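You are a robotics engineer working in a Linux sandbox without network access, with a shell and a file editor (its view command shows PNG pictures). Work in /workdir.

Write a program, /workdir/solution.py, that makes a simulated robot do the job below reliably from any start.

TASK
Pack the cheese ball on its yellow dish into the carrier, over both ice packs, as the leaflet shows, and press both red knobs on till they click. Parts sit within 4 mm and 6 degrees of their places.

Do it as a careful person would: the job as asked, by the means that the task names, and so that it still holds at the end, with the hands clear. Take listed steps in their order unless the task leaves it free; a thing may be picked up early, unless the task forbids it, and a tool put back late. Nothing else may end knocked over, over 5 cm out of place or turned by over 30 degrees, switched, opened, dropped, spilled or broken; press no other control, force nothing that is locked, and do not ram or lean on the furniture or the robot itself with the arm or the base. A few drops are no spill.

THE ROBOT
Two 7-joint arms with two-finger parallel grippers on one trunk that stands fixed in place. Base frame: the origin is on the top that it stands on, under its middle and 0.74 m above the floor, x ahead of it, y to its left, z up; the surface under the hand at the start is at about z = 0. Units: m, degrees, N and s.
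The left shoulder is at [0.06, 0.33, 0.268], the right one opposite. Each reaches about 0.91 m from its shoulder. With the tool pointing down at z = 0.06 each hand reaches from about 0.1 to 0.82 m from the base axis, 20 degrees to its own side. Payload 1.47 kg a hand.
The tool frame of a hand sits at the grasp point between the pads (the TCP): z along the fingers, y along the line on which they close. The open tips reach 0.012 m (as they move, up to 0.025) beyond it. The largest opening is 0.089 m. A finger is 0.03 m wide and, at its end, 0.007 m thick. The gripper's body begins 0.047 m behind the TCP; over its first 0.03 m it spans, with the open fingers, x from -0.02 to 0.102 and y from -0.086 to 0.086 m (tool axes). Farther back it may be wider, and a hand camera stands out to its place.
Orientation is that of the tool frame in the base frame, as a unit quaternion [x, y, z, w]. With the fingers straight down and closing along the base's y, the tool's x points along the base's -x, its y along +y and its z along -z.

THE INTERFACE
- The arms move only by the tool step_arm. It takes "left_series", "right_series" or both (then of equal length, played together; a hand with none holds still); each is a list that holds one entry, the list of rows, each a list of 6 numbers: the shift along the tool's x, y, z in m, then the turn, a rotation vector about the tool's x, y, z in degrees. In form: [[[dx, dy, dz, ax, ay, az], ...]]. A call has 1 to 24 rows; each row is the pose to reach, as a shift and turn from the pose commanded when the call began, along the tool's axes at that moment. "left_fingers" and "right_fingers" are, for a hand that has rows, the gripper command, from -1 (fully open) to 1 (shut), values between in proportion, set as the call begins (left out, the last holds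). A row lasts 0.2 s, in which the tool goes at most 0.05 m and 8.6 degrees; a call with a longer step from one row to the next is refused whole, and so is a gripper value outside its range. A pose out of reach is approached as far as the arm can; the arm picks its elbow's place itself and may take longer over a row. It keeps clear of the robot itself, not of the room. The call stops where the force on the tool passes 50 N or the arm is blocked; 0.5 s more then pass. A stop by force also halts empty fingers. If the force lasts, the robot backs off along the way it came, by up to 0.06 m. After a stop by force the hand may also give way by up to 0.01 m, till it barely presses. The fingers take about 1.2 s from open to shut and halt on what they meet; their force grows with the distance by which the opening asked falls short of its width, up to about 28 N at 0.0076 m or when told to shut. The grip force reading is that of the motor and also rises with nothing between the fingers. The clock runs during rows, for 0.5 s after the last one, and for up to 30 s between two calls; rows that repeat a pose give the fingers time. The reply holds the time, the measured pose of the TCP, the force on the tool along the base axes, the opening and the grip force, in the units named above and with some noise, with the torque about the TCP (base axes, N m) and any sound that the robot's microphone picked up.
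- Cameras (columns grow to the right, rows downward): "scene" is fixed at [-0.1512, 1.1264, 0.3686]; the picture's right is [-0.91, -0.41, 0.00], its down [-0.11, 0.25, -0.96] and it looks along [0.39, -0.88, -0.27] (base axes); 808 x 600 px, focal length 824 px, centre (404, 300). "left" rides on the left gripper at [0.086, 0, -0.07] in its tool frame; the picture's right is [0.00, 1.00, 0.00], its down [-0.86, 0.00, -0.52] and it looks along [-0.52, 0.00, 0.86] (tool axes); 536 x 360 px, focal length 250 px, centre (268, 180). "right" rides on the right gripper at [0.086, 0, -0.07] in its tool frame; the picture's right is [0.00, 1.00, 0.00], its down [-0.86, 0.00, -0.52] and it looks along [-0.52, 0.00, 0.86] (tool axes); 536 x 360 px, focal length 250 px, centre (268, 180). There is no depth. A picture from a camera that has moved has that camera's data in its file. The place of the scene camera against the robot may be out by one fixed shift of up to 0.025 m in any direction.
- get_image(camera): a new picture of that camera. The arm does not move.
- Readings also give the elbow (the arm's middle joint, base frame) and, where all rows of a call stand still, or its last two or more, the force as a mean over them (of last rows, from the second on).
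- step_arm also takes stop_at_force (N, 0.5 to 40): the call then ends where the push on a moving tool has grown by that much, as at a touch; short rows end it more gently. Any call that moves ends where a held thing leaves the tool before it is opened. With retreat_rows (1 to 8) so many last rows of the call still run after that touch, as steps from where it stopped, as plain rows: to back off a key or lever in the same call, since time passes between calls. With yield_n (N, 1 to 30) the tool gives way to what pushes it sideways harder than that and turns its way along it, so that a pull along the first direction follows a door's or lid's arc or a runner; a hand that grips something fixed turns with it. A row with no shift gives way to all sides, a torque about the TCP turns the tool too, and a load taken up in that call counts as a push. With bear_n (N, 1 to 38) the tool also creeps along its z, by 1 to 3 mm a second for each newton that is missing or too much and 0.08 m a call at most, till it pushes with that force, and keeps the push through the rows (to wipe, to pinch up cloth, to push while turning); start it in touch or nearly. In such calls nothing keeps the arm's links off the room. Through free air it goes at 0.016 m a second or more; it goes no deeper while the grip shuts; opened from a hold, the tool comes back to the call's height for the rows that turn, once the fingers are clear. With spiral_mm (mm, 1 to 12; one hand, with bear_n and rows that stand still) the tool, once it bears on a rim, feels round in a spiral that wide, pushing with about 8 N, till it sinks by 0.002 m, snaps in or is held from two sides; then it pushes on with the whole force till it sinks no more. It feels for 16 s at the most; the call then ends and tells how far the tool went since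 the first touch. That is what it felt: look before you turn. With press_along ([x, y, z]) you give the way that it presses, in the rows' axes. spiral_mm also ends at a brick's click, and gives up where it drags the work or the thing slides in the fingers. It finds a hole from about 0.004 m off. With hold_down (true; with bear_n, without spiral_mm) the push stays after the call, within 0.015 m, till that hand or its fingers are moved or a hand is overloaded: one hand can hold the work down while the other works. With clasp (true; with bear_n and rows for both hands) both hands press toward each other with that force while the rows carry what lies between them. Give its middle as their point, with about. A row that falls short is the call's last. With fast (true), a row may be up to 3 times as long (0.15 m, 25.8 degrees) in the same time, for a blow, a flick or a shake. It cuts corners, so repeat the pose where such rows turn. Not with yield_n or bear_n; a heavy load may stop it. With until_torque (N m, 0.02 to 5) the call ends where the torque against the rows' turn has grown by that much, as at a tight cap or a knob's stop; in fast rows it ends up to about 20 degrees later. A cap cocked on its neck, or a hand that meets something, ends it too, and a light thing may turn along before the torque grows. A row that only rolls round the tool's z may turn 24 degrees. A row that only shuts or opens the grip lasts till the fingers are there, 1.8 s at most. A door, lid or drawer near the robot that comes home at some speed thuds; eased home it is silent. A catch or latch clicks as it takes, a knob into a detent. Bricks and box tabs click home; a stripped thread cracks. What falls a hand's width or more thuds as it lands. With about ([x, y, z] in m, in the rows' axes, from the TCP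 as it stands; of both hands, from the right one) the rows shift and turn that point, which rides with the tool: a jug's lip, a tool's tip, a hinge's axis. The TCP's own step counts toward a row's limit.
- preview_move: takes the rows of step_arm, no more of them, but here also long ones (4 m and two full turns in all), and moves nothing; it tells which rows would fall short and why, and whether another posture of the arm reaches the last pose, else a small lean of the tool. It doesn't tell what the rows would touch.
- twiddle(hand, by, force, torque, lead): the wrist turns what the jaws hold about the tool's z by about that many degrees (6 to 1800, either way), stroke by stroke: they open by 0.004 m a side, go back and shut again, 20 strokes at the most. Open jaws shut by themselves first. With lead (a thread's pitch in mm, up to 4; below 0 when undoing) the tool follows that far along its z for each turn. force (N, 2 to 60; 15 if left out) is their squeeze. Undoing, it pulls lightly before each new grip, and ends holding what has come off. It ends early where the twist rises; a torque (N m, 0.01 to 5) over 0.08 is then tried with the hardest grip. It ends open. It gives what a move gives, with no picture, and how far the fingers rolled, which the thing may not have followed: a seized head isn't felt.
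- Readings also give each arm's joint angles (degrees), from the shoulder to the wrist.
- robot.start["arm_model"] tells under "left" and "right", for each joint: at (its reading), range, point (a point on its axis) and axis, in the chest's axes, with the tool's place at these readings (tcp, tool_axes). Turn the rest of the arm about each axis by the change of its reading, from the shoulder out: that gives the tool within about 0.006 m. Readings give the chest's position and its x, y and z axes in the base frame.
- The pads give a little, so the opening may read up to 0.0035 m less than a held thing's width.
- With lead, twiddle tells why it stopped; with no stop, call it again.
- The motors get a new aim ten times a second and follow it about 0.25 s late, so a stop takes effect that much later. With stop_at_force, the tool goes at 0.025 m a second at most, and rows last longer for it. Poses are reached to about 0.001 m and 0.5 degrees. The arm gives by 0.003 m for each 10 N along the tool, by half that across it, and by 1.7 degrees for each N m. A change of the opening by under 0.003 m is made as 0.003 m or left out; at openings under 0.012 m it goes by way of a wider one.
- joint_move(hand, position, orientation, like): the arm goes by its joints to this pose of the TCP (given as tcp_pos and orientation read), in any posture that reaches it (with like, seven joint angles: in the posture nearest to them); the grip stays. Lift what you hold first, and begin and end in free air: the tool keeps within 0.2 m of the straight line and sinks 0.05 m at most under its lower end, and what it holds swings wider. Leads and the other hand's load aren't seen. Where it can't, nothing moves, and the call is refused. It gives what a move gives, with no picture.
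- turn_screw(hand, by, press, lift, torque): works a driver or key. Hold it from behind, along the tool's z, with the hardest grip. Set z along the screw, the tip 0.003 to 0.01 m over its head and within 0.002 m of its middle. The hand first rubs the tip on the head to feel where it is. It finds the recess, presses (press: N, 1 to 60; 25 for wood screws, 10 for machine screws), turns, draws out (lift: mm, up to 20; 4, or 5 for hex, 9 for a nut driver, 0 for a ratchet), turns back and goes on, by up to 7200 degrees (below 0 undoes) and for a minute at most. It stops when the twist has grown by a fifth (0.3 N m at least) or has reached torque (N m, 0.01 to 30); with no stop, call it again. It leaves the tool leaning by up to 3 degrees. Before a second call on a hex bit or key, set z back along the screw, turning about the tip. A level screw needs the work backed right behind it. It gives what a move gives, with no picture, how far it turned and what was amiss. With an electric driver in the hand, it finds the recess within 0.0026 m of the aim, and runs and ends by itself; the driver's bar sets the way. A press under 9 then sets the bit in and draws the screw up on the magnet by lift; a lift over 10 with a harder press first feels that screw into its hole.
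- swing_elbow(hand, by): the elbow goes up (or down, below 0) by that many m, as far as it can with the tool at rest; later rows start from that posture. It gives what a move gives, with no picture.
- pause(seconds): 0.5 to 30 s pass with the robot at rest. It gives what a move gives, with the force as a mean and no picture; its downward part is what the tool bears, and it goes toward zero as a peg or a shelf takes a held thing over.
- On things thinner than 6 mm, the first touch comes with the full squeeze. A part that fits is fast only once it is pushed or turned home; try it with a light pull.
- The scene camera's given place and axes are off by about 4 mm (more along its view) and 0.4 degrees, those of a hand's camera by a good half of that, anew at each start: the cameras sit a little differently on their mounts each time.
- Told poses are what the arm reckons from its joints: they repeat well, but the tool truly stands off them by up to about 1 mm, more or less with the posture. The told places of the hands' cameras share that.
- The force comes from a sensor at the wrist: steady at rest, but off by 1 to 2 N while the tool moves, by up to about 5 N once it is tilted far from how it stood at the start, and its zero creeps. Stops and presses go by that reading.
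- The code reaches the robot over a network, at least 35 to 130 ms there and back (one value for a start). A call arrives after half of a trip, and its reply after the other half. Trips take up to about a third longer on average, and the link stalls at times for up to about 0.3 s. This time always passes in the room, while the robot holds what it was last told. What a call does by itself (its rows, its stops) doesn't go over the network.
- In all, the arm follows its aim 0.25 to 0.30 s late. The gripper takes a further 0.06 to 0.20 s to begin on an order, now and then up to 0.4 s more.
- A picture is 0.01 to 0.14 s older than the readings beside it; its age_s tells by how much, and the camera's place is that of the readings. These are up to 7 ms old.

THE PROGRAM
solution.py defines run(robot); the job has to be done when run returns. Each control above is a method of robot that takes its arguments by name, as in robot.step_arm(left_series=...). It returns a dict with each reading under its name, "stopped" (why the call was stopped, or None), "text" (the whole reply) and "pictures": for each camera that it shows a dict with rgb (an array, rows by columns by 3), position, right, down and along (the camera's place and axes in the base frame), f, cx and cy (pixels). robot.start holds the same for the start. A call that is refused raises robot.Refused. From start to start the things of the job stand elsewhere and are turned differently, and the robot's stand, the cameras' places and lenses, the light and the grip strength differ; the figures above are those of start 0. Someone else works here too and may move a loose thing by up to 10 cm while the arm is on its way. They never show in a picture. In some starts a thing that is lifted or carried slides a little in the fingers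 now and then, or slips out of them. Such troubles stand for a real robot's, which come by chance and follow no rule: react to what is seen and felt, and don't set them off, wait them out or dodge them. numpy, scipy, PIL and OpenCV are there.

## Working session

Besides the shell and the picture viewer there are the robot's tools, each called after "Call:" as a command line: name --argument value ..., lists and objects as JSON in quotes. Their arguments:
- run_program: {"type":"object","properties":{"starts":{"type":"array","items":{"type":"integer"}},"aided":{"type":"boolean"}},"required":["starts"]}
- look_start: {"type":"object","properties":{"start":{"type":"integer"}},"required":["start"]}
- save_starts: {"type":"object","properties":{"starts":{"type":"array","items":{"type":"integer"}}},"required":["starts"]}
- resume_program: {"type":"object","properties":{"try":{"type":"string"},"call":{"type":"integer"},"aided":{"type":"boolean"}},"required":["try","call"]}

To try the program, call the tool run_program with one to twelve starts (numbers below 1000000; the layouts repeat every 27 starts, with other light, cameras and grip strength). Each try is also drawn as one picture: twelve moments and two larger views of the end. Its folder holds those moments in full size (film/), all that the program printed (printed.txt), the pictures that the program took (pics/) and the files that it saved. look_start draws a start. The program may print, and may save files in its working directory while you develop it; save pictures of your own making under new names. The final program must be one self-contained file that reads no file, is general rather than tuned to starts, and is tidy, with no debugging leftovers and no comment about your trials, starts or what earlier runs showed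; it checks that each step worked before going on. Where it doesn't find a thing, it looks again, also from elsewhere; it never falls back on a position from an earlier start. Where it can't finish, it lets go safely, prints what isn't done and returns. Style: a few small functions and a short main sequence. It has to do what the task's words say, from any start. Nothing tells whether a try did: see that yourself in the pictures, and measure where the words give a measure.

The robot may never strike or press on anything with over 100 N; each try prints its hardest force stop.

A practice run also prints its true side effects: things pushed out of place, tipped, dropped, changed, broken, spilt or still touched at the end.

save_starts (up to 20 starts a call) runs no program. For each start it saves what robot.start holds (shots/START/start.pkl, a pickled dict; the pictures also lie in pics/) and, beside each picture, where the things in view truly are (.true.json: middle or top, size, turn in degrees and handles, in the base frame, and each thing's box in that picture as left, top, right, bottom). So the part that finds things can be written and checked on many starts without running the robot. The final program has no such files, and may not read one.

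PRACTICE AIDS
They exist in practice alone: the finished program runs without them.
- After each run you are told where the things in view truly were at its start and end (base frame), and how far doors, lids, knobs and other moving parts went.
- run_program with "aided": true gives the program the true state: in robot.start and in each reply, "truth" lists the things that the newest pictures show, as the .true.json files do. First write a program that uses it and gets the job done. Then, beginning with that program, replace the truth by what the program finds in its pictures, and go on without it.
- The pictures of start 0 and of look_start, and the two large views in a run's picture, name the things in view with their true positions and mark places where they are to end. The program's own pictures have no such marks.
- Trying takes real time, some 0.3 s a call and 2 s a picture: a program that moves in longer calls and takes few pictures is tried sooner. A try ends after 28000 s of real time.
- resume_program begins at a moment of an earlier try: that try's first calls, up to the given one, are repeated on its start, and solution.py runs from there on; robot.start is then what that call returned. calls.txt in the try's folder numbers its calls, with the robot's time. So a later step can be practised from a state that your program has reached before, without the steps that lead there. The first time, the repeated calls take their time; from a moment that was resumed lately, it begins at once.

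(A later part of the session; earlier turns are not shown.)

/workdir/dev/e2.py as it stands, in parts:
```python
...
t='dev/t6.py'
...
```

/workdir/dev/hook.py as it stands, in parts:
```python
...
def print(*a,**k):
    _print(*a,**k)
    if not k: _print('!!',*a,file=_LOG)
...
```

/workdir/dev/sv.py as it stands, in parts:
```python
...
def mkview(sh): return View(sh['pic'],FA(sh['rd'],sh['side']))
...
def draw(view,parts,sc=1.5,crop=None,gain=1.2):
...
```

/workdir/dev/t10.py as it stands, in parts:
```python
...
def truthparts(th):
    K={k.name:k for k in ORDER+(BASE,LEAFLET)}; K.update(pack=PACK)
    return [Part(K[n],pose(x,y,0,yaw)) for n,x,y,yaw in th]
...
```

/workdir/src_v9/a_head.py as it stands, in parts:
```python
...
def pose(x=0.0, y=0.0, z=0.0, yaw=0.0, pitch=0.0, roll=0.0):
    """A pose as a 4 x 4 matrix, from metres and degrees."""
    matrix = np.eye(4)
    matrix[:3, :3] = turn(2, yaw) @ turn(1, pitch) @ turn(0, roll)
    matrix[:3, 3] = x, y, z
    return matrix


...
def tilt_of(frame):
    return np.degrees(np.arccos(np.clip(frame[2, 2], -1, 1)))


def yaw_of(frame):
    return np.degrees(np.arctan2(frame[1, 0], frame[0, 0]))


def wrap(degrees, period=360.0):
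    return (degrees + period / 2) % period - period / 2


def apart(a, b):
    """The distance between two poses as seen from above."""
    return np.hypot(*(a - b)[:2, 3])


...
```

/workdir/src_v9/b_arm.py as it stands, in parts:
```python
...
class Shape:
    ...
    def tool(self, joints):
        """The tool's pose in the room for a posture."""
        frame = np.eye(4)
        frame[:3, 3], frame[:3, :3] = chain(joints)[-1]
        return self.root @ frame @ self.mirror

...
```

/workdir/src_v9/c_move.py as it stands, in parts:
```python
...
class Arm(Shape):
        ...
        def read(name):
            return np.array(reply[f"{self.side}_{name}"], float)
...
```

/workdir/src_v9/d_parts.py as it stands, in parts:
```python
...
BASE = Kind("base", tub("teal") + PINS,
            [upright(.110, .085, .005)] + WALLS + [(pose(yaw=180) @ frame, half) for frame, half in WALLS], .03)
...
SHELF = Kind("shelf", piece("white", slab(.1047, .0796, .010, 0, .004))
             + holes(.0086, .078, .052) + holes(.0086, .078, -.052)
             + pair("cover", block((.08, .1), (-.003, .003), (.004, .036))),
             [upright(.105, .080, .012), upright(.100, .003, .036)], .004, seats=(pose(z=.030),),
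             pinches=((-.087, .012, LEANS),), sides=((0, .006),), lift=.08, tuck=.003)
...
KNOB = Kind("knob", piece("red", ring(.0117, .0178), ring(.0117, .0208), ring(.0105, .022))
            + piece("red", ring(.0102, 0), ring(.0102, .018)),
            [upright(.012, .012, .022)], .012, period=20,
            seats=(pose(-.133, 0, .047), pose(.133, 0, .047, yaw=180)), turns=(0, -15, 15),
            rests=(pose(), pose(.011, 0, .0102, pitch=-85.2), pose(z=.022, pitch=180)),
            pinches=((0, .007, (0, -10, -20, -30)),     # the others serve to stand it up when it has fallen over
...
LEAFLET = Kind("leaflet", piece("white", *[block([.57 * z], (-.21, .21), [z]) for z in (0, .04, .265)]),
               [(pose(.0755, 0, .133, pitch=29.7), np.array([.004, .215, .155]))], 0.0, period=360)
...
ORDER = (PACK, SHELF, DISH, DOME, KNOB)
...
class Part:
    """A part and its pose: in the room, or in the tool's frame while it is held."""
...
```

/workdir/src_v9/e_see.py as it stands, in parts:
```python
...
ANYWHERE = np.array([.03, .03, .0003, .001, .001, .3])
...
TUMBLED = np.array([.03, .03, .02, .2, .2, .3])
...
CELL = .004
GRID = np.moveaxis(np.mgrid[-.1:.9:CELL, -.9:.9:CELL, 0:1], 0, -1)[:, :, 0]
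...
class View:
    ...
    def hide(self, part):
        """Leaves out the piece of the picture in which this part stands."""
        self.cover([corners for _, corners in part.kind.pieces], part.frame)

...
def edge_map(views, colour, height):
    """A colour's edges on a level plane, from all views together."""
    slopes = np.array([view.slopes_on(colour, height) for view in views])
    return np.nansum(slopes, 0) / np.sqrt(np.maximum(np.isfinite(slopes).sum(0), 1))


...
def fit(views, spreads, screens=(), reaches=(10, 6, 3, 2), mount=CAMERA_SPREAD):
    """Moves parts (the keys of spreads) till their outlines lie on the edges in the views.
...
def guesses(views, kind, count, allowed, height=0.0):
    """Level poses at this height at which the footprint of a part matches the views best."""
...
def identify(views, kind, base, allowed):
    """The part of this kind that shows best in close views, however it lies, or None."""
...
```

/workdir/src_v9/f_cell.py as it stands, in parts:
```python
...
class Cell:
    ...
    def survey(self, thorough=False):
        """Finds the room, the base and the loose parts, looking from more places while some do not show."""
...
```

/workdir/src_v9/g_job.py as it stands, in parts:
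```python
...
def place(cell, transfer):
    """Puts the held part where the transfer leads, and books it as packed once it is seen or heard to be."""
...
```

```bash
cd /workdir && cat src/e_see.py
```

```text
# ---------------------------------------------------------------- seeing

# For each colour: the mix of R, G and B that shows its edges, its hue and how far that may be off.
COLOURS = {"teal": ((-1, .5, .5), 186, 11), "blue": ((-1, 0, 1), 209, 11),
           "red": ((1, -.5, -.5), 3, 10), "yellow": ((.5, .5, -1), 44, 7)}
# Faint tints, which have no hue to go by: the dome's clear wall, and teal that is seen through it.
TINTS = {"clear": (-1, 0, 1), "misty": (-1, 2, -1)}
# How far a pose may be expected to be off: shifts in m, then turns in rad.
CAMERA_SPREAD = np.array([.002, .002, .002, .004, .004, .004])
ANYWHERE = np.array([.03, .03, .0003, .001, .001, .3])
RESTING = np.array([.008, .008, .0003, .001, .001, .02])
SET_DOWN = np.array([.003, .003, .003, .02, .03, .03])
ASKEW = np.array([.01, .01, .003, .03, .03, .1])
TUMBLED = np.array([.03, .03, .02, .2, .2, .3])
IN_HAND = np.array([.002, .0003, .0007, .005, .012, .005])
SLIDING = np.array([.0015, .0003, .006, .005, .08, .005])
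FIXED = np.full(6, 1e-6)
MOUNT = pose(.0857, 0, -.0705, yaw=90, roll=-31.12)      # a hand camera in its tool's frame
TABLE_WIDTH = 1.18
CELL = .004
GRID = np.moveaxis(np.mgrid[-.1:.9:CELL, -.9:.9:CELL, 0:1], 0, -1)[:, :, 0]


def finger_blocks(opening):
    """The corners of the fingers and their knuckles in the tool's frame."""
    side, tip = opening / 2, tip_reach(opening)
    finger = [*block((-.0165, .0165), (side - .002, side + .010), [tip + .002]),
              *block((-.0165, .0165), (side - .002, side + .016), [tip - .055])]
    knuckle = block((-.021, .021), (side - .008, side + .04), (tip - .048, -.065))
    return [np.array(corners) * (1, s, 1) for corners in (finger, knuckle) for s in (1, -1)]


def sample(image, pixels, border=0):
    x, y = np.float32(pixels[..., 0]), np.float32(pixels[..., 1])
    return cv2.remap(image, x, y, cv2.INTER_LINEAR, borderValue=border)


class View:
    """A white-balanced picture with its camera, and the fingers that hide part of it."""

    def __init__(self, picture, arm):
        rgb = picture["rgb"].astype(np.float32) + 1
        _, saturation, value = cv2.split(cv2.cvtColor(rgb / 256, cv2.COLOR_RGB2HSV))
        grey = rgb[(saturation < .3) & (value > .25)]
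        if len(grey):
            rgb /= np.median(grey / grey.mean(1, keepdims=True), 0)
        self.rgb, self.side, self.tool, self.layers = cv2.GaussianBlur(rgb, (0, 0), .7), arm.side, arm.at, {}
        self.focal, self.centre = picture["f"], np.array([picture["cx"], picture["cy"]]) - .5
        self.camera, self.error = arm.at @ MOUNT, np.zeros(6)
        self.hidden = np.zeros(rgb.shape[:2], np.uint8)
        self.cover(finger_blocks(arm.opening), arm.at)

    def pixels(self, points):
        """Pixels of points that are given in the camera's frame."""
        return self.centre + self.focal * points[..., :2] / np.maximum(points[..., 2:], .005)

    def hide(self, part):
        """Leaves out the piece of the picture in which this part stands."""
        self.cover([corners for _, corners in part.kind.pieces], part.frame)

    def cover(self, blocks, frame):
        for corners in blocks:
            hull = cv2.convexHull(self.pixels(carry(inv(self.camera) @ frame, corners)).astype(np.int32))
            cv2.fillConvexPoly(self.hidden, hull, 1)
            cv2.polylines(self.hidden, [hull], True, 1, 5)

    def layer(self, colour):
        """A picture that is high on this colour, and the mask of the pixels that have it."""
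        if colour not in self.layers:
            if colour in COLOURS:
                mix, wanted, slack = COLOURS[colour]
                hue, saturation, value = cv2.split(cv2.cvtColor(self.rgb / 256, cv2.COLOR_RGB2HSV))
                mask = (np.abs(wrap(hue - wanted)) < slack) & (saturation > .3) & (value > .06)
                self.layers[colour] = self.rgb @ np.float32(mix) / 150, mask.astype(np.float32)
            elif colour in TINTS:
                tint = self.rgb @ np.float32(TINTS[colour])
                self.layers[colour] = cv2.GaussianBlur(tint, (0, 0), 1.2) / 30, None
            else:
                light = np.log(self.rgb[..., :2].sum(2) + 20)
                self.layers[colour] = -light if colour == "hole" else light, None
        return self.layers[colour]

    def slopes_on(self, colour, height):
        """A colour's sharp edges on a level plane as gradients of like strength; NaN out of sight."""
        image, mask = self.layer(colour)
        spots = self.pixels(carry(inv(self.camera), GRID + (0, 0, height)))
        flat = sample(image if mask is None else mask, spots, np.nan)
        flat[sample(self.hidden, spots, 1) > 0] = np.nan
        slopes = np.array(np.gradient(flat))
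        if mask is None:
            slopes -= [cv2.medianBlur(np.nan_to_num(slope), 5) for slope in slopes]
        return slopes / (np.hypot(*slopes) + (.04 if mask is None else .2))


def edge_map(views, colour, height):
    """A colour's edges on a level plane, from all views together."""
    slopes = np.array([view.slopes_on(colour, height) for view in views])
    return np.nansum(slopes, 0) / np.sqrt(np.maximum(np.isfinite(slopes).sum(0), 1))


def outline(view, pieces):
    """Visible points on the outlines of pieces in the camera's frame: (colour, points, pixels, normals)."""
    hulls = []
    for colour, corners in pieces:
        spots = view.pixels(corners)
        order = cv2.convexHull(spots.astype(np.float32), returnPoints=False).ravel()
        if colour == "hole":        # one sees through it only where its two rims overlap
            order = (order + len(corners) // 2) % len(corners)
        sides = np.roll(spots[order], -1, 0) - spots[order]
        lengths = np.linalg.norm(sides, axis=1) + 1e-9
        normals = np.c_[sides[:, 1], -sides[:, 0]] / lengths[:, None]
        if corners[:, 2].min() > .02 and len(order) > 2:
            hulls.append((colour, corners[order], np.sum(spots[order] * normals, 1), lengths, normals))
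    for hull in hulls:
        colour, corners, _, lengths, normals = hull
        marks = np.r_[0, lengths.cumsum()]
        along = np.interp(np.arange(1, marks[-1], 2.5), marks, np.arange(len(marks)))
        side, share = along.astype(int), (along % 1)[:, None]
        points = corners[side] * (1 - share) + np.roll(corners, -1, 0)[side] * share
        spots, normals = view.pixels(points), normals[side]
        seen = np.all((spots > 3) & (spots < np.array(view.hidden.shape[::-1]) - 4), 1) & (colour != "cover")
        seen[seen] = view.hidden[spots[seen, 1].astype(int), spots[seen, 0].astype(int)] == 0
        for other in hulls:
            if other is not hull and other[0] in (colour, "cover"):
                outside = ((spots + 2 * normals) @ other[4].T - other[2]).max(1)
                seen &= outside > (3 if other[0] == "cover" else 0)
        if seen.any():
            yield colour, points[seen], spots[seen], normals[seen]


def edge_offsets(view, colour, spots, normals, reach):
    """How far along each normal the colour ends, in pixels; NaN where it shows no edge."""
    steps = np.arange(-reach - 3, reach + 4)
    lines = spots[:, None] + steps[:, None] * normals[:, None]
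    image, mask = view.layer(colour)
    profile = sample(image, lines, np.nan)
    fall = np.nan_to_num(profile[:, 1:-3] - profile[:, 3:-1])
    merit = fall * np.exp(-.5 * (steps[2:-2] / reach) ** 2) * (sample(view.hidden, lines, 1)[:, 2:-2] == 0)
    if mask is not None:
        share = sample(mask, lines)
        merit *= share[:, :-4] - share[:, 4:] > .4
    best = merit[:, 1:-1].argmax(1) + 1
    before, peak, after, chosen = (a[np.arange(len(spots)), best + k]
                                   for a, k in ((fall, -1), (fall, 0), (fall, 1), (merit, 0)))
    fine = np.clip((after - before) / np.maximum(4 * peak - 2 * before - 2 * after, 1e-6), -1, 1)
    return np.where((chosen > 0) & (peak > .035), steps[2:-2][best] + fine, np.nan)


def edge_equations(view, error, part, change, screens, reach):
    """For points on a part's outline: how far their edges lie off, and how they move with camera and part."""
    room = inv(view.camera @ nudge(error))
    pivot = room @ (view.tool if part.held else pose()) @ part.pivot() @ nudge(change)
    placed = pivot @ inv(part.pivot()) @ part.frame
    pieces = [(colour, carry(placed, corners)) for colour, corners in part.kind.pieces]
    for screen in screens:
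        placed = room @ (view.tool @ screen.frame if screen.held else screen.frame)
        pieces += [("cover", carry(placed, corners)) for name, corners in screen.kind.pieces if name != "clear"]
    for colour, points, spots, normals in outline(view, pieces):
        pull = view.focal / points[:, 2:] * np.c_[normals, -np.sum(normals * points[:, :2], 1) / points[:, 2]]
        miss = edge_offsets(view, colour, spots, normals, reach)
        by_camera = -np.c_[pull, np.cross(points, pull)]
        by_part = np.c_[pull @ pivot[:3, :3], np.cross(points - pivot[:3, 3], pull) @ pivot[:3, :3]]
        counts = np.isfinite(miss) | (colour != "clear")        # a clear wall need not show
        yield miss[counts], by_camera[counts], by_part[counts]


def robust_step(misses, slopes, values, spread, reach):
    """The change of the unknowns that fits the edges best, with stray edges counting ever less."""
    step = np.zeros(len(values))
    for scale in np.geomspace(reach, max(reach / 5, .6), 5):
        weights = .2 / (1 + ((misses - slopes @ step) / scale) ** 2) ** 2
        step = np.linalg.solve(slopes.T @ (slopes * weights[:, None]) + np.diag(spread ** -2),
                               slopes.T @ (weights * misses) - values / spread ** 2)
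    return step


def share_on_edges(kind, misses, pulls):
    """The share of a part's outline that lies on an edge, along its ends or its sides, whichever is less."""
    hits = np.abs(misses) < np.maximum(1.3, .001 * np.linalg.norm(pulls, axis=1))
    ends = np.abs(pulls[:, 0]) > np.abs(pulls[:, 1])
    return min(hits.sum() / (12 if kind is KNOB else 50),
               *((hits[side].sum() + 3) / (side.sum() + 3) for side in (ends, ~ends)))


def fit(views, spreads, screens=(), reaches=(10, 6, 3, 2), mount=CAMERA_SPREAD):
    """Moves parts (the keys of spreads) till their outlines lie on the edges in the views.

    The errors of the cameras' places are found along with them. Screens are parts that may hide
    the others, foremost first. Returns for each part the share of its outline that lies on an edge.
    """
    slots = {key: slice(6 * i, 6 * i + 6) for i, key in enumerate([*spreads, "left", "right"])}
    spread = np.concatenate([*spreads.values(), mount, mount])
    values, shares = np.zeros(len(spread)), {}
    for reach in reaches:
        misses, slopes, owners = [np.zeros(0)], [np.zeros((0, len(values)))], []
        for part, view in ((part, view) for part in spreads for view in (views[-1:] if part.held else views)):
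            before = list(itertools.takewhile(lambda screen: screen is not part, screens))
            for miss, by_camera, by_part in edge_equations(view, values[slots[view.side]], part,
                                                           values[slots[part]], before, reach):
                misses.append(miss)
                slopes.append(np.zeros((len(miss), len(values))))
                slopes[-1][:, slots[part]], slopes[-1][:, slots[view.side]] = by_part, by_camera
                owners += [part] * len(miss)
        misses, slopes = np.nan_to_num(np.concatenate(misses), nan=1e4), np.vstack(slopes)
        step = robust_step(misses, slopes, values, spread, reach)
        values, misses = values + step, misses - slopes @ step
    for view in views:
        view.error = values[slots[view.side]]
    for part in spreads:
        part.frame = part.pivot() @ nudge(values[slots[part]]) @ inv(part.pivot()) @ part.frame
        own = np.array([owner is part for owner in owners], bool)
        shares[part] = share_on_edges(part.kind, misses[own], slopes[own, slots[part]][:, :3])
    return shares


def guesses(views, kind, count, allowed, height=0.0):
    """Level poses at this height at which the footprint of a part matches the views best."""
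    colour = kind.pieces[0][0]
    field = edge_map(views, colour, height + kind.level)
    bulge = cv2.GaussianBlur(-np.gradient(field[0], axis=0) - np.gradient(field[1], axis=1), (0, 0), 1)
    footprint = [corners[np.abs(corners[:, 2] - kind.level) < .05]
                 for name, corners in kind.pieces if name == colour]
    yaws = {20: [0], 180: range(0, 180, 5), 360: range(-12, 13, 3)}[kind.period]
    half = int(np.linalg.norm(np.vstack(footprint)[:, :2], axis=1).max() / CELL) + 2
    scores = []
    for yaw in yaws:
        stamp = np.zeros((2 * half + 1,) * 2, np.float32)
        for corners in footprint:
            spots = (carry(pose(yaw=yaw), corners)[:, 1::-1] / CELL + half) * 16
            cv2.fillConvexPoly(stamp, cv2.convexHull(spots.astype(np.int32)), 1, shift=4)
        scores.append(cv2.filter2D(bulge, -1, stamp, borderType=cv2.BORDER_CONSTANT))
    best, turned = np.max(scores, 0), np.argmax(scores, 0)
    peaks = np.argwhere((best == cv2.dilate(best, np.ones((9, 9)))) & (best > .4))
    frames = (pose(*GRID[i, j, :2], height, yaws[turned[i, j]])
              for i, j in sorted(peaks, key=lambda peak: -best[tuple(peak)]))
    return list(itertools.islice(filter(allowed, frames), count))


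def detect(views, kind, count, allowed):
    """Up to so many parts of this kind that show on the table, the clearest first."""
    shares = {}
    for frame in guesses(views, kind, 6, allowed):
        shares.update(fit(views, {Part(kind, frame): ANYWHERE}))
    found, least = [], .02 if kind is KNOB else .045
    for part in sorted(shares, key=shares.get, reverse=True):
        if shares[part] > .42 and all(apart(part.frame, other.frame) > least for other in found):
            found.append(part)
    return found[:count]


def attitudes(kind, askew):
    """The poses from which to try how a part lies, as seen from where it would stand upright."""
    if kind is KNOB:
        return [KNOB.rests[0], KNOB.rests[2]] + [pose(yaw=yaw) @ KNOB.rests[1] for yaw in range(0, 360, 45)]
    tilts = [(0, 0), (15, 0), (-15, 0), (0, 18), (0, -18), (0, 90)] if askew else [(0, 0)]
    return [pose(z=kind.level, pitch=pitch, roll=roll) @ pose(z=-kind.level) for pitch, roll in tilts]


def print_side(views, frame):
    """Positive if an ice pack in this frame has its print on its top face, negative if on the other."""
    face, votes = np.moveaxis(np.mgrid[-.045:.045:.0015, -.016:.016:.002, 0:1], 0, -1)[:, :, 0], 0.0
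    for view in views:
        eye = (inv(frame) @ view.camera)[:3, 3] - (0, 0, .0106)
        spots = view.pixels(carry(inv(view.camera) @ frame, face + (0, 0, .0212 * (eye[2] > 0))))
        pale = sample(view.rgb[..., 0] / view.rgb[..., 2], spots, np.nan)
        pale[sample(view.hidden, spots, 1) > 0] = np.nan
        detail = np.abs(pale[4:] + pale[:-4] - 2 * pale[2:-2])
        if np.isfinite(detail).mean() > .3:
            votes += eye[2] / np.linalg.norm(eye) * np.clip(np.log(np.nanmedian(detail) / .015 + 1e-6), -1, 1)
    return votes


def identify(views, kind, base, allowed):
    """The part of this kind that shows best in close views, however it lies, or None."""
    shares = {}
    for height in (0, .005, .025, .045, .065) if views else ():
        frames = guesses(views, kind, 3, allowed, height)
        for frame, attitude in itertools.product(frames, attitudes(kind, height > 0)):
            part = Part(kind, frame @ attitude, askew=height > 0)
            spread = {part: TUMBLED if part.askew else ANYWHERE}
            share = fit(views, spread, (), (20, 14, 10, 6))[part] > .08 and fit(views, spread)[part]
            off_table = part.middle()[2, 3] > kind.level + .005 or part.lies_over(base)
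            if share > .42 and allowed(part.middle()) and off_table == part.askew:
                shares[part] = share - .1 * part.askew
    best = max(shares, key=shares.get, default=None)
    if best and kind is PACK and print_side(views, best.frame) < 0:
        best.frame = best.frame @ rolled(180)
    return best


def table_edges(views):
    """Where the table top ends, as dark lines show it: its far edge, and its right and left edges."""
    def darkness(slope):
        return maximum_filter1d(np.maximum(np.convolve(slope, [1, 1, 0, -1, -1], "same"), 0), 3)
    slopes = edge_map(views, "white", 0)
    xs, ys, width = GRID[:, 0, 0], GRID[0, :, 1], round(TABLE_WIDTH / CELL)
    lines = darkness(slopes[1, (xs > 0) & (xs < .65)].mean(0))
    right = np.argmax(lines[:-width] * lines[width:] * (ys[:-width] < -.42) * (ys[width:] > .35))
    lines = darkness(slopes[0, :, right:right + width].mean(1))
    return xs[np.argmax(lines * (xs > .6))], ys[right], ys[right + width]
```

```bash
cd /workdir && sed -n 48,200p src/d_parts.py; ls dev; cat dev/sv.py
```

```text
@dataclass
class Hold:
    """A way to hold a part."""
    cost: float
    tool: np.ndarray        # the tool's pose in the part's frame
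    width: float            # between the fingers


@dataclass(eq=False)
class Kind:
    """What a part is like. Its frame lies under its middle, with x along its length."""
    name: str
    pieces: list            # convex pieces whose outlines can be seen: (colour, corners)
    boxes: list             # what to keep clear of
    level: float            # height at which its outline is looked for
    period: int = 180       # the turn after which it looks the same
    seats: tuple = ()       # its places in the base's frame
    turns: tuple = (0, 180)     # the ways round in which it is put there
    rests: tuple = (pose(),)    # the ways in which it can lie on the table, the right one first
    pinches: tuple = ()     # places for the fingertips, with the leans of the hand there: (x, height, leans)
    lean: float = 0.0       # the best of these leans
    sides: tuple = ()       # the sides from which it can be pinched so, its top first: (roll, width)
    slack: float = .016     # how far the fingers open to let it go in its seat
    lift: float = .06       # how far it goes straight up or down
    tuck: float = 0.0       # how far it is drawn toward the held end, so that the far end clears the rim
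    back: float = 0.0       # how far the hand draws back over the seat to bring the base's end into view

    def holds(self):
        for (roll, width), (x, height, leans) in itertools.product(self.sides, self.pinches):
            for lean in leans:
                tips = pose(x, 0, height + .015 * abs(np.sin(np.radians(lean)))) @ DOWN @ pose(pitch=lean)
                cost = abs(lean - self.lean) / 25 + 25 * abs(x - self.pinches[0][0]) + bool(roll)
                yield Hold(cost, rolled(roll) @ tips @ pose(z=-tip_reach(width)), width)

    def beads(self, frame):
        """Small spheres along its edges when it stands in this frame."""
        points = []
        for middle, half in self.boxes:
            grid = block(*[np.linspace(-h, h, int(2 * h / .04) + 2) for h in half])
            points.append(carry(frame @ middle, grid[np.isclose(np.abs(grid), half).sum(1) > 1]))
        return np.pad(np.vstack(points), ((0, 0), (0, 1)), constant_values=.002)


def tub(colour):
    return (piece(colour, slab(.110, .085, .014, .0405, .0057), slab(.106, .080, .010, 0))
            + pair(colour, block((.108, .1487), (-.0217, .0217), (.035, .0405))))


def holes(radius, x, y):
    return pair("hole", ring(radius, 0, x, y), ring(radius, .004, x, y))


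def tabs(z):
    return pair("white", block((.110, .149), (-.0203, .0203), (z, z + .004)))


LEANS = (0, -10, 10, -20, 20, -30, 30, 40)      # about the line on which the fingers close
PINS = pair("teal", ring(.0038, .0445, .133), orb(.0038, .133, .0572))
WALLS = [box((-.110, .110), (.081, .085), (0, .041)), box((.106, .110), (-.085, .085), (0, .041)),
         box((.110, .149), (-.022, .022), (.034, .041)), box((.128, .138), (-.005, .005), (.04, .061))]
BASE = Kind("base", tub("teal") + PINS,
            [upright(.110, .085, .005)] + WALLS + [(pose(yaw=180) @ frame, half) for frame, half in WALLS], .03)
PACK = Kind("ice pack", piece("blue", slab(.0748, .0262, .0054, .0022, .019), slab(.0726, .024, .003, 0, .0212)),
            [upright(.075, .0265, .022)], .012, seats=(pose(0, .04, .005), pose(0, -.04, .005)),
            rests=(pose(), pose(.0106, 0, .0748, pitch=-90), rolled(180),
                   raised(rolled(90), .0156), raised(rolled(-90), .0156)),
            pinches=tuple((x, .009, LEANS) for x in (0, -.015, .015, -.035, .035, -.055, .055)),
            sides=((0, .053), (180, .053), (90, .022), (-90, .022)), slack=.005, back=.045)
SHELF = Kind("shelf", piece("white", slab(.1047, .0796, .010, 0, .004))
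             + holes(.0086, .078, .052) + holes(.0086, .078, -.052)
             + pair("cover", block((.08, .1), (-.003, .003), (.004, .036))),
             [upright(.105, .080, .012), upright(.100, .003, .036)], .004, seats=(pose(z=.030),),
             pinches=((-.087, .012, LEANS),), sides=((0, .006),), lift=.08, tuck=.003)
DISH = Kind("dish",
            piece("yellow", *[ring(r, z, count=48) for r, z in ((.05, .0023), (.0574, .012), (.0574, .014))])
            + pair("yellow", *[block([x], (-.0027, .0027), [z]) for x, z in
                               ((.0555, .051), (.0733, .051), (.0735, .0236), (.051, .008))])
            + piece("cover", orb(.044, 0, .051)),
            [upright(.057, .040, .014), upright(.040, .057, .014), upright(.038, .038, .095),
             upright(.074, .003, .051)], .02, seats=(pose(z=.034),),
            pinches=((-.0645, .028, (0, -10, -20, -30, 10)),), sides=((0, .006),), lift=.08)
DOME = Kind("dome", piece("teal", orb(.0063, -.033, .1274), orb(.0063, .033, .1274))
            + pair("teal", orb(.0063, .033, .1274), orb(.0063, .040, .1205))
            + pair("teal", orb(.0063, .040, .1205), ring(.0063, .098, .040))
            + tabs(0) + holes(.0051, .133, 0)
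            + piece("clear", slab(.110, .085, .014, 0), slab(.1038, .0784, .0133, .096)),
            [upright(.104, .080, .100), upright(.110, .085, .030), upright(.149, .020, .005),
             upright(.046, .006, .137)], .122, seats=(pose(z=.0405),),
            pinches=((0, .116, LEANS),), lean=10, sides=((0, .013),), lift=.11)
KNOB = Kind("knob", piece("red", ring(.0117, .0178), ring(.0117, .0208), ring(.0105, .022))
            + piece("red", ring(.0102, 0), ring(.0102, .018)),
            [upright(.012, .012, .022)], .012, period=20,
            seats=(pose(-.133, 0, .047), pose(.133, 0, .047, yaw=180)), turns=(0, -15, 15),
            rests=(pose(), pose(.011, 0, .0102, pitch=-85.2), pose(z=.022, pitch=180)),
            pinches=((0, .007, (0, -10, -20, -30)),     # the others serve to stand it up when it has fallen over
                     (-.003, .002, (-30,)), (-.007, -.004, (90,)), (.0048, .0052, (150,))),
            sides=((0, .0225), (90, .022), (-90, .022)))
LEAFLET = Kind("leaflet", piece("white", *[block([.57 * z], (-.21, .21), [z]) for z in (0, .04, .265)]),
               [(pose(.0755, 0, .133, pitch=29.7), np.array([.004, .215, .155]))], 0.0, period=360)
# The base as it shows from close by, maybe through the dome, and as it shows from afar with the dome on.
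GUIDE = replace(BASE, pieces=tub("misty") + PINS)
CLOSED = replace(BASE, level=.1625,
                 pieces=[(colour, corners + (0, 0, .0405)) for colour, corners in DOME.pieces] + tub("misty"))
ORDER = (PACK, SHELF, DISH, DOME, KNOB)


@dataclass(eq=False)
class Part:
    """A part and its pose: in the room, or in the tool's frame while it is held."""
    kind: Kind
    frame: np.ndarray
    held: bool = False
    askew: bool = False     # it lies on something other than the table

    def boxes(self):
        return [(self.frame @ frame, half) for frame, half in self.kind.boxes]

    def middle(self):
        return self.frame @ pose(z=self.kind.level)

    def lies_over(self, base):
        return np.all(np.abs(carry(inv(base.frame), self.middle()[:3, 3])[:2]) < (.11, .085))

    def pivot(self):
        """The frame in which it is thought to move: a level one, or one at the TCP with y across the fingers."""
        if self.held:
            roll = np.degrees(np.arctan2(self.frame[1, 2], self.frame[1, 1]))
            return pose(*-self.frame[:3, 3]) @ self.frame @ pose(roll=roll)
        return pose(*self.frame[:3, 3], yaw_of(self.frame))

    def twins(self):
        """The frames in which it looks the same."""
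        return [self.frame @ pose(yaw=yaw) for yaw in range(0, 360, self.kind.period)]
D.pkl
caps.py
dims.py
drift.py
drift2.py
drop.py
drop2.py
e1.py
e2.py
e3.py
ed.py
ev.py
exp_knob.py
fitdims.py
gd.py
hook.py
hook0.py
idn.py
kin.py
kn.py
lab.py
lib0.py
m.png
m2.png
m3.png
mk.sh
mont.py
moved.py
ov.py
pic.py
pk.py
pk2.py
post.py
post2.py
post3.py
rect.py
ref.py
rel.py
rel2.py
rise.py
rv.py
sh.py
sheet.py
sheet0.png
sheet1.png
sheet2.png
sl.py
slips.py
slips2.py
snap.py
sv
sv.py
t1.py
t10.py
t11.py
t12.py
t13.py
t14.py
t15.py
t16.py
t2.py
t3.py
t4.py
t5.py
t6.py
t7.py
t8.py
t9.py
tmp.py
truth.py
w.py
import sys,pickle,json,numpy as np,cv2
sys.path.insert(0,'dev'); from truth import KIND
from rect import tile
def src(*names): 
    import glob
    return ''.join(open(f).read() for f in sorted(glob.glob('src/*.py')) if not names or f[4] in names)
exec(src())
np.set_printoptions(precision=3,suppress=True,linewidth=200)
class FA:
    def __init__(s,rd,side):
        s.side=side; s.held=None; s.heard=''; Arm.note(s,rd)
def mkview(sh): return View(sh['pic'],FA(sh['rd'],sh['side']))
def sv_truth(s,S=None):
    S=S or pickle.load(open(f'dev/sv/{s}.pkl','rb')); th={}
    for t in [t for sh in S for t in sh['truth']]+[t for c in('scene','left','right') for t in json.load(open(f'shots/{s}/pics/000_{c}.true.json'))['things']]:
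        if t['name'] in KIND: th[(t['name'],tuple(t['centre']))]=t
    return [(KIND[t['name']],t['centre'][0],t['centre'][1],t['yaw']) for t in th.values()]
def survey(s):
    S=pickle.load(open(f'dev/sv/{s}.pkl','rb'))
    return [mkview(sh) for sh in S],sv_truth(s,S)
def draw(view,parts,sc=1.5,crop=None,gain=1.2):
    im=cv2.resize(np.clip(view.rgb[...,::-1]*gain,0,255).astype(np.uint8),None,fx=sc,fy=sc,interpolation=cv2.INTER_CUBIC)
    for p in parts:
        for col,pts,sp,n in outline(view,[(c,carry(inv(view.camera)@(view.tool@p.frame if p.held else p.frame),k)) for c,k in p.kind.pieces]):
            o=edge_offsets(view,col,sp,n,3)
            for q,e in zip(sp,o): cv2.circle(im,tuple(np.round((q+.5)*sc-.5).astype(int).tolist()),0,(0,255,0) if abs(e)<1.2 else (0,255,255) if abs(e)<9 else (0,0,255),-1 if sc<1.5 else 2)
    if crop is not None:
        p=parts[0]; c=view.pixels(carry(inv(view.camera)@(view.tool@p.frame if p.held else p.frame),(0,0,.01)))*sc
        im=cv2.getRectSubPix(im,crop,tuple(c.tolist()))
    return im
K={'base':BASE,'pack':PACK,'shelf':SHELF,'dish':DISH,'dome':DOME,'knob':KNOB,'leaflet':LEAFLET}
def truthparts(th): return [Part(K[k],pose(x,y,0,yaw+90)@pose(-.096) if k=='leaflet' else pose(x,y,0,yaw)) for k,x,y,yaw in th]
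```

```bash
cd /workdir && cat dev/idn.py dev/pic.py dev/ed.py; ls runs/*/idents.pkl | wc -l
cat > dev/t17.py <<'E'
exec(open('dev/sv.py').read())
def load(run):
    S,F=pickle.load(open(f'runs/{run}/shots.pkl','rb'))
    def v(i):
        sh=dict(S[i]); sh['pic']=dict(sh['pic']); sh['pic']['rgb']=cv2.imdecode(sh['pic']['rgb'],1); return mkview(sh)
    return S,F,v
if __name__=='__main__':
    S,F,v=load('039_start414')
    T=Part(SHELF,pose(.526,-.245,0,20))
    V=[v(i) for i in (50,51,52)]
    for fr in guesses(V,SHELF,3,lambda f:True): print(fr[:2,3],yaw_of(fr))
    print(fit(V,{T:ANYWHERE}).values(),T.frame[:3,3],yaw_of(T.frame))
    W=[v(i) for i in (46,47,48,49)]
    for fr in guesses(W,SHELF,6,lambda f:True):
        p=Part(SHELF,fr); print('far',fr[:2,3],yaw_of(fr),fit(W,{p:ANYWHERE}).values())
    U=[v(i) for i in (53,54,55)]; p=identify(U,SHELF,Part(BASE,pose(.4,.183,0,93)),lambda f:True)
    print(p.frame[:3,3],tilt_of(p.frame),fit(U,{p:TUMBLED}).values())
    cv2.imwrite('dev/m.png',np.vstack([np.hstack([draw(x,[T],.8) for x in V]),np.hstack([draw(x,[p],.8) for x in U])]))
E
python dev/t17.py
```

```text
exec(open('dev/rv.py').read())
MID={'ice pack':.011,'shelf':.018,'dish':.047,'dome':.068,'knob':.011}
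TN={'base':'carrier base','ice pack':'ice pack','shelf':'carrier shelf','dish':'cheese ball dish','dome':'carrier dome','knob':'locking knob'}
def case(name,k):
    R=Run(name); I=pickle.load(open(f'runs/{name}/idents.pkl','rb'))[k]
    T={}
    for i in I['shots']:
        for t in R.shots[i]['truth']: T[t['name'],tuple(np.round(t['centre'],2))]=t
    return [R.view(i) for i in I['shots']],KN[I['kind']],list(T.values())
import glob,time
def evalid(pat,only=None,show=3.0):
    for name in sorted(glob.glob(pat)):
        name=name[5:]; seen=set(); n=0; t0=time.time(); R=Run(name)
        for k,I in enumerate(pickle.load(open(f'runs/{name}/idents.pkl','rb'))):
            if only and I['kind'] not in only or not I['shots']: continue
            kind=KN[I['kind']]; T={}
            for i in I['shots']:
                for t in R.shots[i]['truth']: T[t['name'],tuple(np.round(t['centre'],2))]=t
            V=[R.view(i) for i in I['shots']]; place=np.mean([v.tool@pose(-.02) for v in V],0)
            ts=[t for t in T.values() if t['name']==TN[kind.name] and np.hypot(*(t['centre'][:2]-place[:2,3]))<.15]
            key=tuple(sorted((*np.round(t['centre'],2),t['tilt']//20) for t in ts))
            if not ts or key in seen: continue
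            seen.add(key); n+=1
            for t in T.values():
                if t['name']=='leaflet':
                    for v in V: v.hide(Part(LEAFLET,pose(*t['centre'][:2],0,t['yaw']+90)@pose(-.0755)))
            t=min(ts,key=lambda t:np.hypot(*(t['centre'][:2]-place[:2,3]))-.001*t['tilt']); others=[o for o in ts if o is not t]
            r=list(filter(None,[identify(V,kind,lambda f:apart(f,place)<.16 and all(apart(f,pose(*o['centre']))>.02 for o in others))]))
            if not r: print(name,k,kind.name,'NONE',t['centre'],t['tilt']); continue
            p=r[0]; e=1000*(carry(p.frame,(0,0,MID[kind.name]))-t['centre']); dt=tilt_of(p.frame)-t['tilt']
            if np.abs(e[:2]).max()>show or abs(e[2])>6 or abs(dt)>6 or (p.askew and t['centre'][2]<MID[kind.name]+.002): print(name,k,kind.name,e.round(1),round(dt),t['centre'],t['tilt'],p.askew)
        print(name,n,'cases',f'{(time.time()-t0)/max(n,1):.1f}s each',flush=True)
import sys,pickle,cv2,numpy as np
S,F=pickle.load(open(f'runs/{sys.argv[1]}/shots.pkl','rb'))
ims=[cv2.imdecode(S[int(i)]['pic']['rgb'],1) for i in sys.argv[2:]]
ims+=[ims[0]*0]*(len(ims)%2)
im=np.vstack([np.hstack(ims[i:i+2]) for i in range(0,len(ims),2)])
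cv2.imwrite('/tmp/p.png',np.clip(im[...,::-1]*1.3,0,255).astype(np.uint8))
def sub(p,*pairs):
    s=open(p).read()
    for a,b in zip(pairs[::2],pairs[1::2]):
        assert s.count(a)==1,(p,a,s.count(a)); s=s.replace(a,b)
    open(p,'w').write(s)
def between(p,a,b):
    s=open(p).read(); i=s.index(a); return s[i:s.index(b,i)] if b else s[i:]
99
[ 0.496 -0.224] 110.0
[ 0.516 -0.28 ] 110.0
[ 0.552 -0.264] 110.0
dict_values([np.float64(0.922)]) [ 0.526 -0.245 -0.   ] 19.74637507591139
far [ 0.528 -0.244] 20.0 dict_values([np.float64(0.89937106918239)])
far [0.408 0.164] 95.0 dict_values([np.float64(0.3620689655172414)])
far [ 0.56  -0.232] 20.0 dict_values([np.float64(0.22839506172839505)])
far [0.404 0.2  ] 95.0 dict_values([np.float64(0.4458874458874459)])
far [0.404 0.224] 95.0 dict_values([np.float64(0.3686635944700461)])
far [ 0.492 -0.256] 20.0 dict_values([np.float64(0.19205298013245034)])
[0.365 0.179 0.013] 0.6017050865839859 dict_values([np.float64(0.4404494382022472)])
```

View /workdir/dev/m.png

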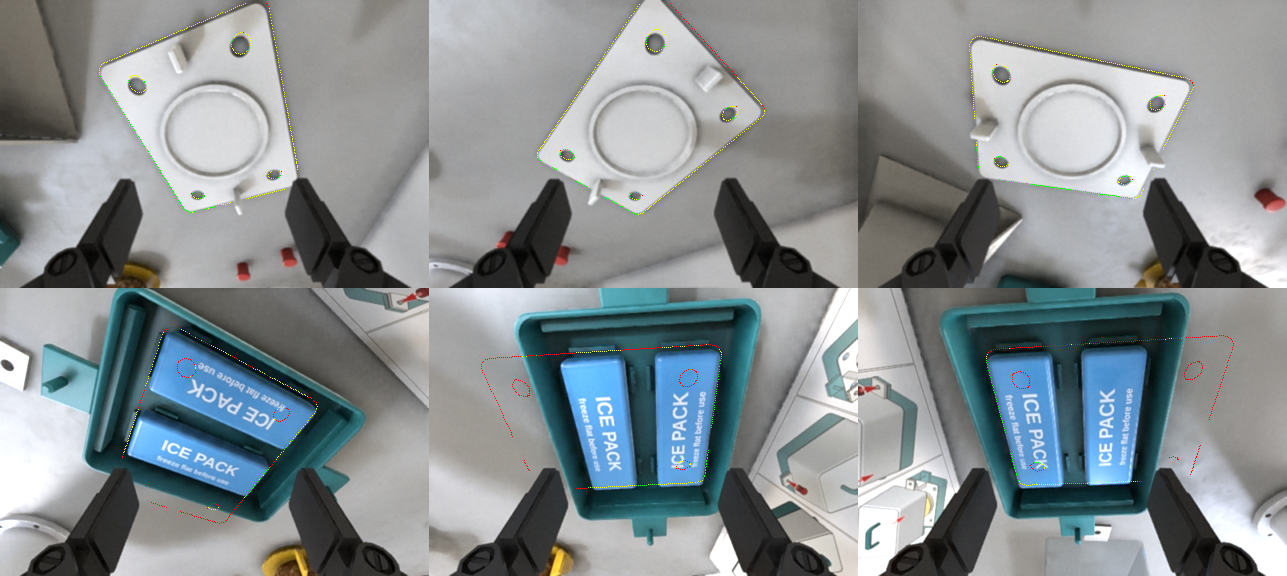

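```bash
cd /workdir && cat > dev/t18.py <<'E'
exec(open('dev/t17.py').read().split("if __name__")[0])
S,F,v=load('039_start414')
ims=[]
for ids in ((50,51,52),(62,63,64)):
  V=[v(i) for i in ids]
  for W in [V]+[[x] for x in V]:
    field=edge_map(W,'white',.004)
    b=cv2.GaussianBlur(-np.gradient(field[0], axis=0) - np.gradient(field[1], axis=1), (0, 0), 1)
    i,j=int((.526+.1)/CELL),int((-.245+.9)/CELL)
    ims.append(cv2.resize(np.clip(128+400*b[i-40:i+40,j-40:j+40],0,255).astype(np.uint8),None,fx=3,fy=3,interpolation=cv2.INTER_NEAREST))
  print([(fr[:2,3],round(yaw_of(fr))) for fr in guesses(V,SHELF,12,lambda f:True)])
cv2.imwrite('dev/m.png',np.vstack([np.hstack(ims[:4]),np.hstack(ims[4:])]))
E
python dev/t18.py; cat dev/rv.py
```

```text
[(array([ 0.496, -0.224]), 110), (array([ 0.516, -0.28 ]), 110), (array([ 0.552, -0.264]), 110), (array([ 0.532, -0.208]), 110), (array([ 0.528, -0.24 ]), 20), (array([ 0.556, -0.228]), 20), (array([ 0.608, -0.016]), 175), (array([ 0.492, -0.252]), 20), (array([0.636, 0.004]), 85), (array([ 0.492, -0.288]), 110), (array([ 0.584, -0.22 ]), 20), (array([ 0.408, -0.3  ]), 30)]
[(array([ 0.496, -0.224]), 110), (array([ 0.516, -0.28 ]), 110), (array([ 0.532, -0.208]), 110), (array([ 0.552, -0.268]), 110), (array([ 0.52 , -0.244]), 20), (array([ 0.556, -0.228]), 20), (array([ 0.492, -0.252]), 20), (array([ 0.608, -0.016]), 175), (array([0.632, 0.008]), 85), (array([ 0.576, -0.256]), 110), (array([ 0.584, -0.22 ]), 20), (array([ 0.492, -0.288]), 110)]
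exec(open('dev/sv.py').read())
KN={k.name:k for k in ORDER+(BASE,)}
class Run:
    def __init__(s,name):
        s.shots,s.fits=pickle.load(open(f'runs/{name}/shots.pkl','rb')); s.name=name
    def view(s,i):
        sh=dict(s.shots[i]); sh['pic']=dict(sh['pic'],rgb=cv2.imdecode(sh['pic']['rgb'],1)); return mkview(sh)
    def fit(s,i,after=True):
        f=s.fits[i]; P=[Part(KN[n],(b if after else a).copy(),h) for n,a,b,h in f['parts']]
        if len(P)>1: P[1].kind=GUIDE
        return [s.view(j) for j in f['shots']],P
def fitdraw(V,P,spreads,sc=1,gain=1.2,reaches=(22,14,8,5,3,2)):
    """fit, then draw with the estimated camera error applied"""
    sh=fit(V,dict(zip(P,spreads)),P[:1] if len(P)>1 else (),reaches)
    v=copy.copy(V[-1]); v.camera=v.camera@nudge(fit.errors[v.side]); 
    im=cv2.resize(np.clip(v.rgb[...,::-1]*gain,0,255).astype(np.uint8),None,fx=sc,fy=sc,interpolation=cv2.INTER_CUBIC)
    for k,p in enumerate(P):
        pc=lambda q:[(c,carry(inv(v.camera)@(v.tool@q.frame if q.held else q.frame),x)) for c,x in q.kind.pieces]
        for col,pts,sp,n in outline(v,pc(p)+([('cover',x) for c,x in pc(P[0]) if c!='clear'] if k else [])):
            for q,e in zip(sp,edge_offsets(v,col,sp,n,4)): cv2.circle(im,tuple(np.round((q+.5)*sc-.5).astype(int).tolist()),0,(0,255,0) if abs(e)<1.3 else (0,255,255) if abs(e)<9 else (0,0,255),-1 if sc<1.5 else 2)
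    cv2.putText(im,' '.join(f'{sh[p]:.2f}' for p in P),(5,20),0,.6,(0,0,255),2)
    return im
exec(src('e').replace("    shares = {}\n    for part in spreads:\n","    fit.errors={k:values[slots[k]] for k in ('left','right')}\n    shares = {}\n    for part in spreads:\n"))
```

View /workdir/dev/m.png

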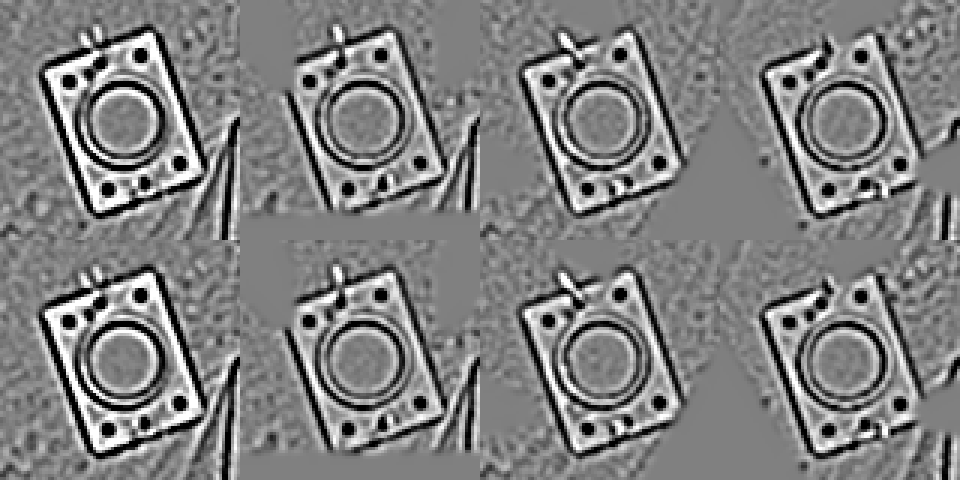

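```bash
cd /workdir && cat > dev/t19.py <<'E'
exec(open('dev/t17.py').read().split("if __name__")[0])
import glob
SRC=src('e')
def variant(val):
    g=dict(globals()); s=SRC[SRC.index('def guesses'):SRC.index('def detect')]
    s=s.replace("shift=4)\n","shift=4)\n            cv2.polylines(stamp,[cv2.convexHull(spots.astype(np.int32))],True,%r,shift=4)\n"%val)
    s=s.replace("frames = (pose(*GRID[i, j, :2], height, yaws[turned[i, j]])","frames = ((pose(*GRID[i, j, :2], height, yaws[turned[i, j]]),best[i,j])").replace("filter(allowed, frames)","frames")
    exec(s,g); return g['guesses']
G={v:variant(v) for v in (1,.5,0)}
def ratio(V,kind,ts):
    out=[]
    for val,g in G.items():
        fs=g(V,kind,12,None); ok=[[apart(f,t)<.015 and (kind is KNOB or abs(wrap(yaw_of(f)-yaw_of(t),180))<10) for f,s in fs] for t in ts]
        false=max([s for k,(f,s) in enumerate(fs) if not any(o[k] for o in ok)],default=.4)
        out.append(min(max([s for k,(f,s) in enumerate(fs) if o[k]],default=0) for o in ok)/false)
    return out
R={}
if sys.argv[1]=='far':
  for k in range(27):
    V,th=survey(k); T=truthparts(th)
    for p in T:
        if p.kind is LEAFLET:
            for v in V: v.hide(p)
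    for kind in (BASE,)+ORDER:
        R.setdefault(kind.name,[]).append(ratio(V,kind,[p.frame for p in T if p.kind is kind]))
        if kind is BASE:
            for v in V: v.hide([p for p in T if p.kind is BASE][0])
else:
  TN={'ice pack':'ice pack','shelf':'carrier shelf','dish':'cheese ball dish','dome':'carrier dome','knob':'locking knob'}; KN={k.name:k for k in ORDER}
  MID={'ice pack':.011,'shelf':.018,'dish':.047,'dome':.068,'knob':.011}
  for f in sorted(glob.glob('runs/*/idents.pkl')):
    I=pickle.load(open(f,'rb')); seen=set()
    if not I: continue
    S,F,v=load(f.split('/')[1])
    for i in I:
        if not i['shots'] or not S[i['shots'][0]]['truth']: continue
        kind=KN[i['kind']]; V=[v(j) for j in i['shots']]; place=np.mean([x.tool@pose(-.02) for x in V],0)
        ts=[t for t in S[i['shots'][-1]]['truth'] if t['name']==TN[kind.name] and np.hypot(*(t['centre'][:2]-place[:2,3]))<.15]
        if len(ts)!=1 or ts[0]['tilt']>3 or abs(ts[0]['centre'][2]-MID[kind.name])>.002: continue
        key=tuple(np.round(ts[0]['centre'],2))
        if key in seen: continue
        seen.add(key); R.setdefault(kind.name,[]).append(ratio(V,kind,[pose(*ts[0]['centre'][:2],0,ts[0]['yaw'])]))
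  S,F,v=load('039_start414'); print(ratio([v(i) for i in (50,51,52)],SHELF,[pose(.526,-.245,0,20)]))
for k,r in R.items(): r=np.array(r); print(k,len(r),'min',r.min(0),'p10',np.percentile(r,10,0),'med',np.median(r,0))
E
(python dev/t19.py far > /tmp/far.txt 2>&1 &) ; timeout 500 python dev/t19.py near; sleep 5; cat /tmp/far.txt
```

```text
[np.float64(0.904030577114672), np.float64(1.390302175666449), np.float64(1.5433700119108353)]
ice pack 44 min [1.143 1.059 0.961] p10 [1.971 1.743 1.516] med [3.173 2.734 2.08 ]
knob 20 min [0.937 0.97  0.968] p10 [1.576 1.405 1.357] med [19.748 13.472  8.515]
dome 10 min [1.806 1.773 1.022] p10 [2.023 1.829 1.075] med [2.618 2.711 2.23 ]
shelf 7 min [0.823 1.308 1.428] p10 [1.032 1.372 1.451] med [1.443 1.526 1.51 ]
dish 25 min [0. 0. 0.] p10 [2.78  2.755 0.   ] med [3.099 3.117 2.915]
```

```bash
sleep 20; cat /tmp/far.txt
```

```text
base 27 min [2.549 2.431 2.025] p10 [3.002 2.744 2.548] med [3.396 4.25  3.086]
ice pack 27 min [1.257 1.181 1.054] p10 [1.683 1.521 1.342] med [2.309 2.083 1.76 ]
shelf 27 min [1.487 1.506 1.329] p10 [1.569 1.601 1.485] med [1.681 1.697 1.661]
dish 27 min [0. 0. 0.] p10 [0. 0. 0.] med [3.004 2.828 0.   ]
dome 27 min [4.858 4.503 0.   ] p10 [5.228 5.629 6.017] med [55.836  7.333  7.416]
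knob 27 min [21.107 14.693  9.447] p10 [24.751 18.008 11.712] med [31.239 22.098 13.52 ]
```

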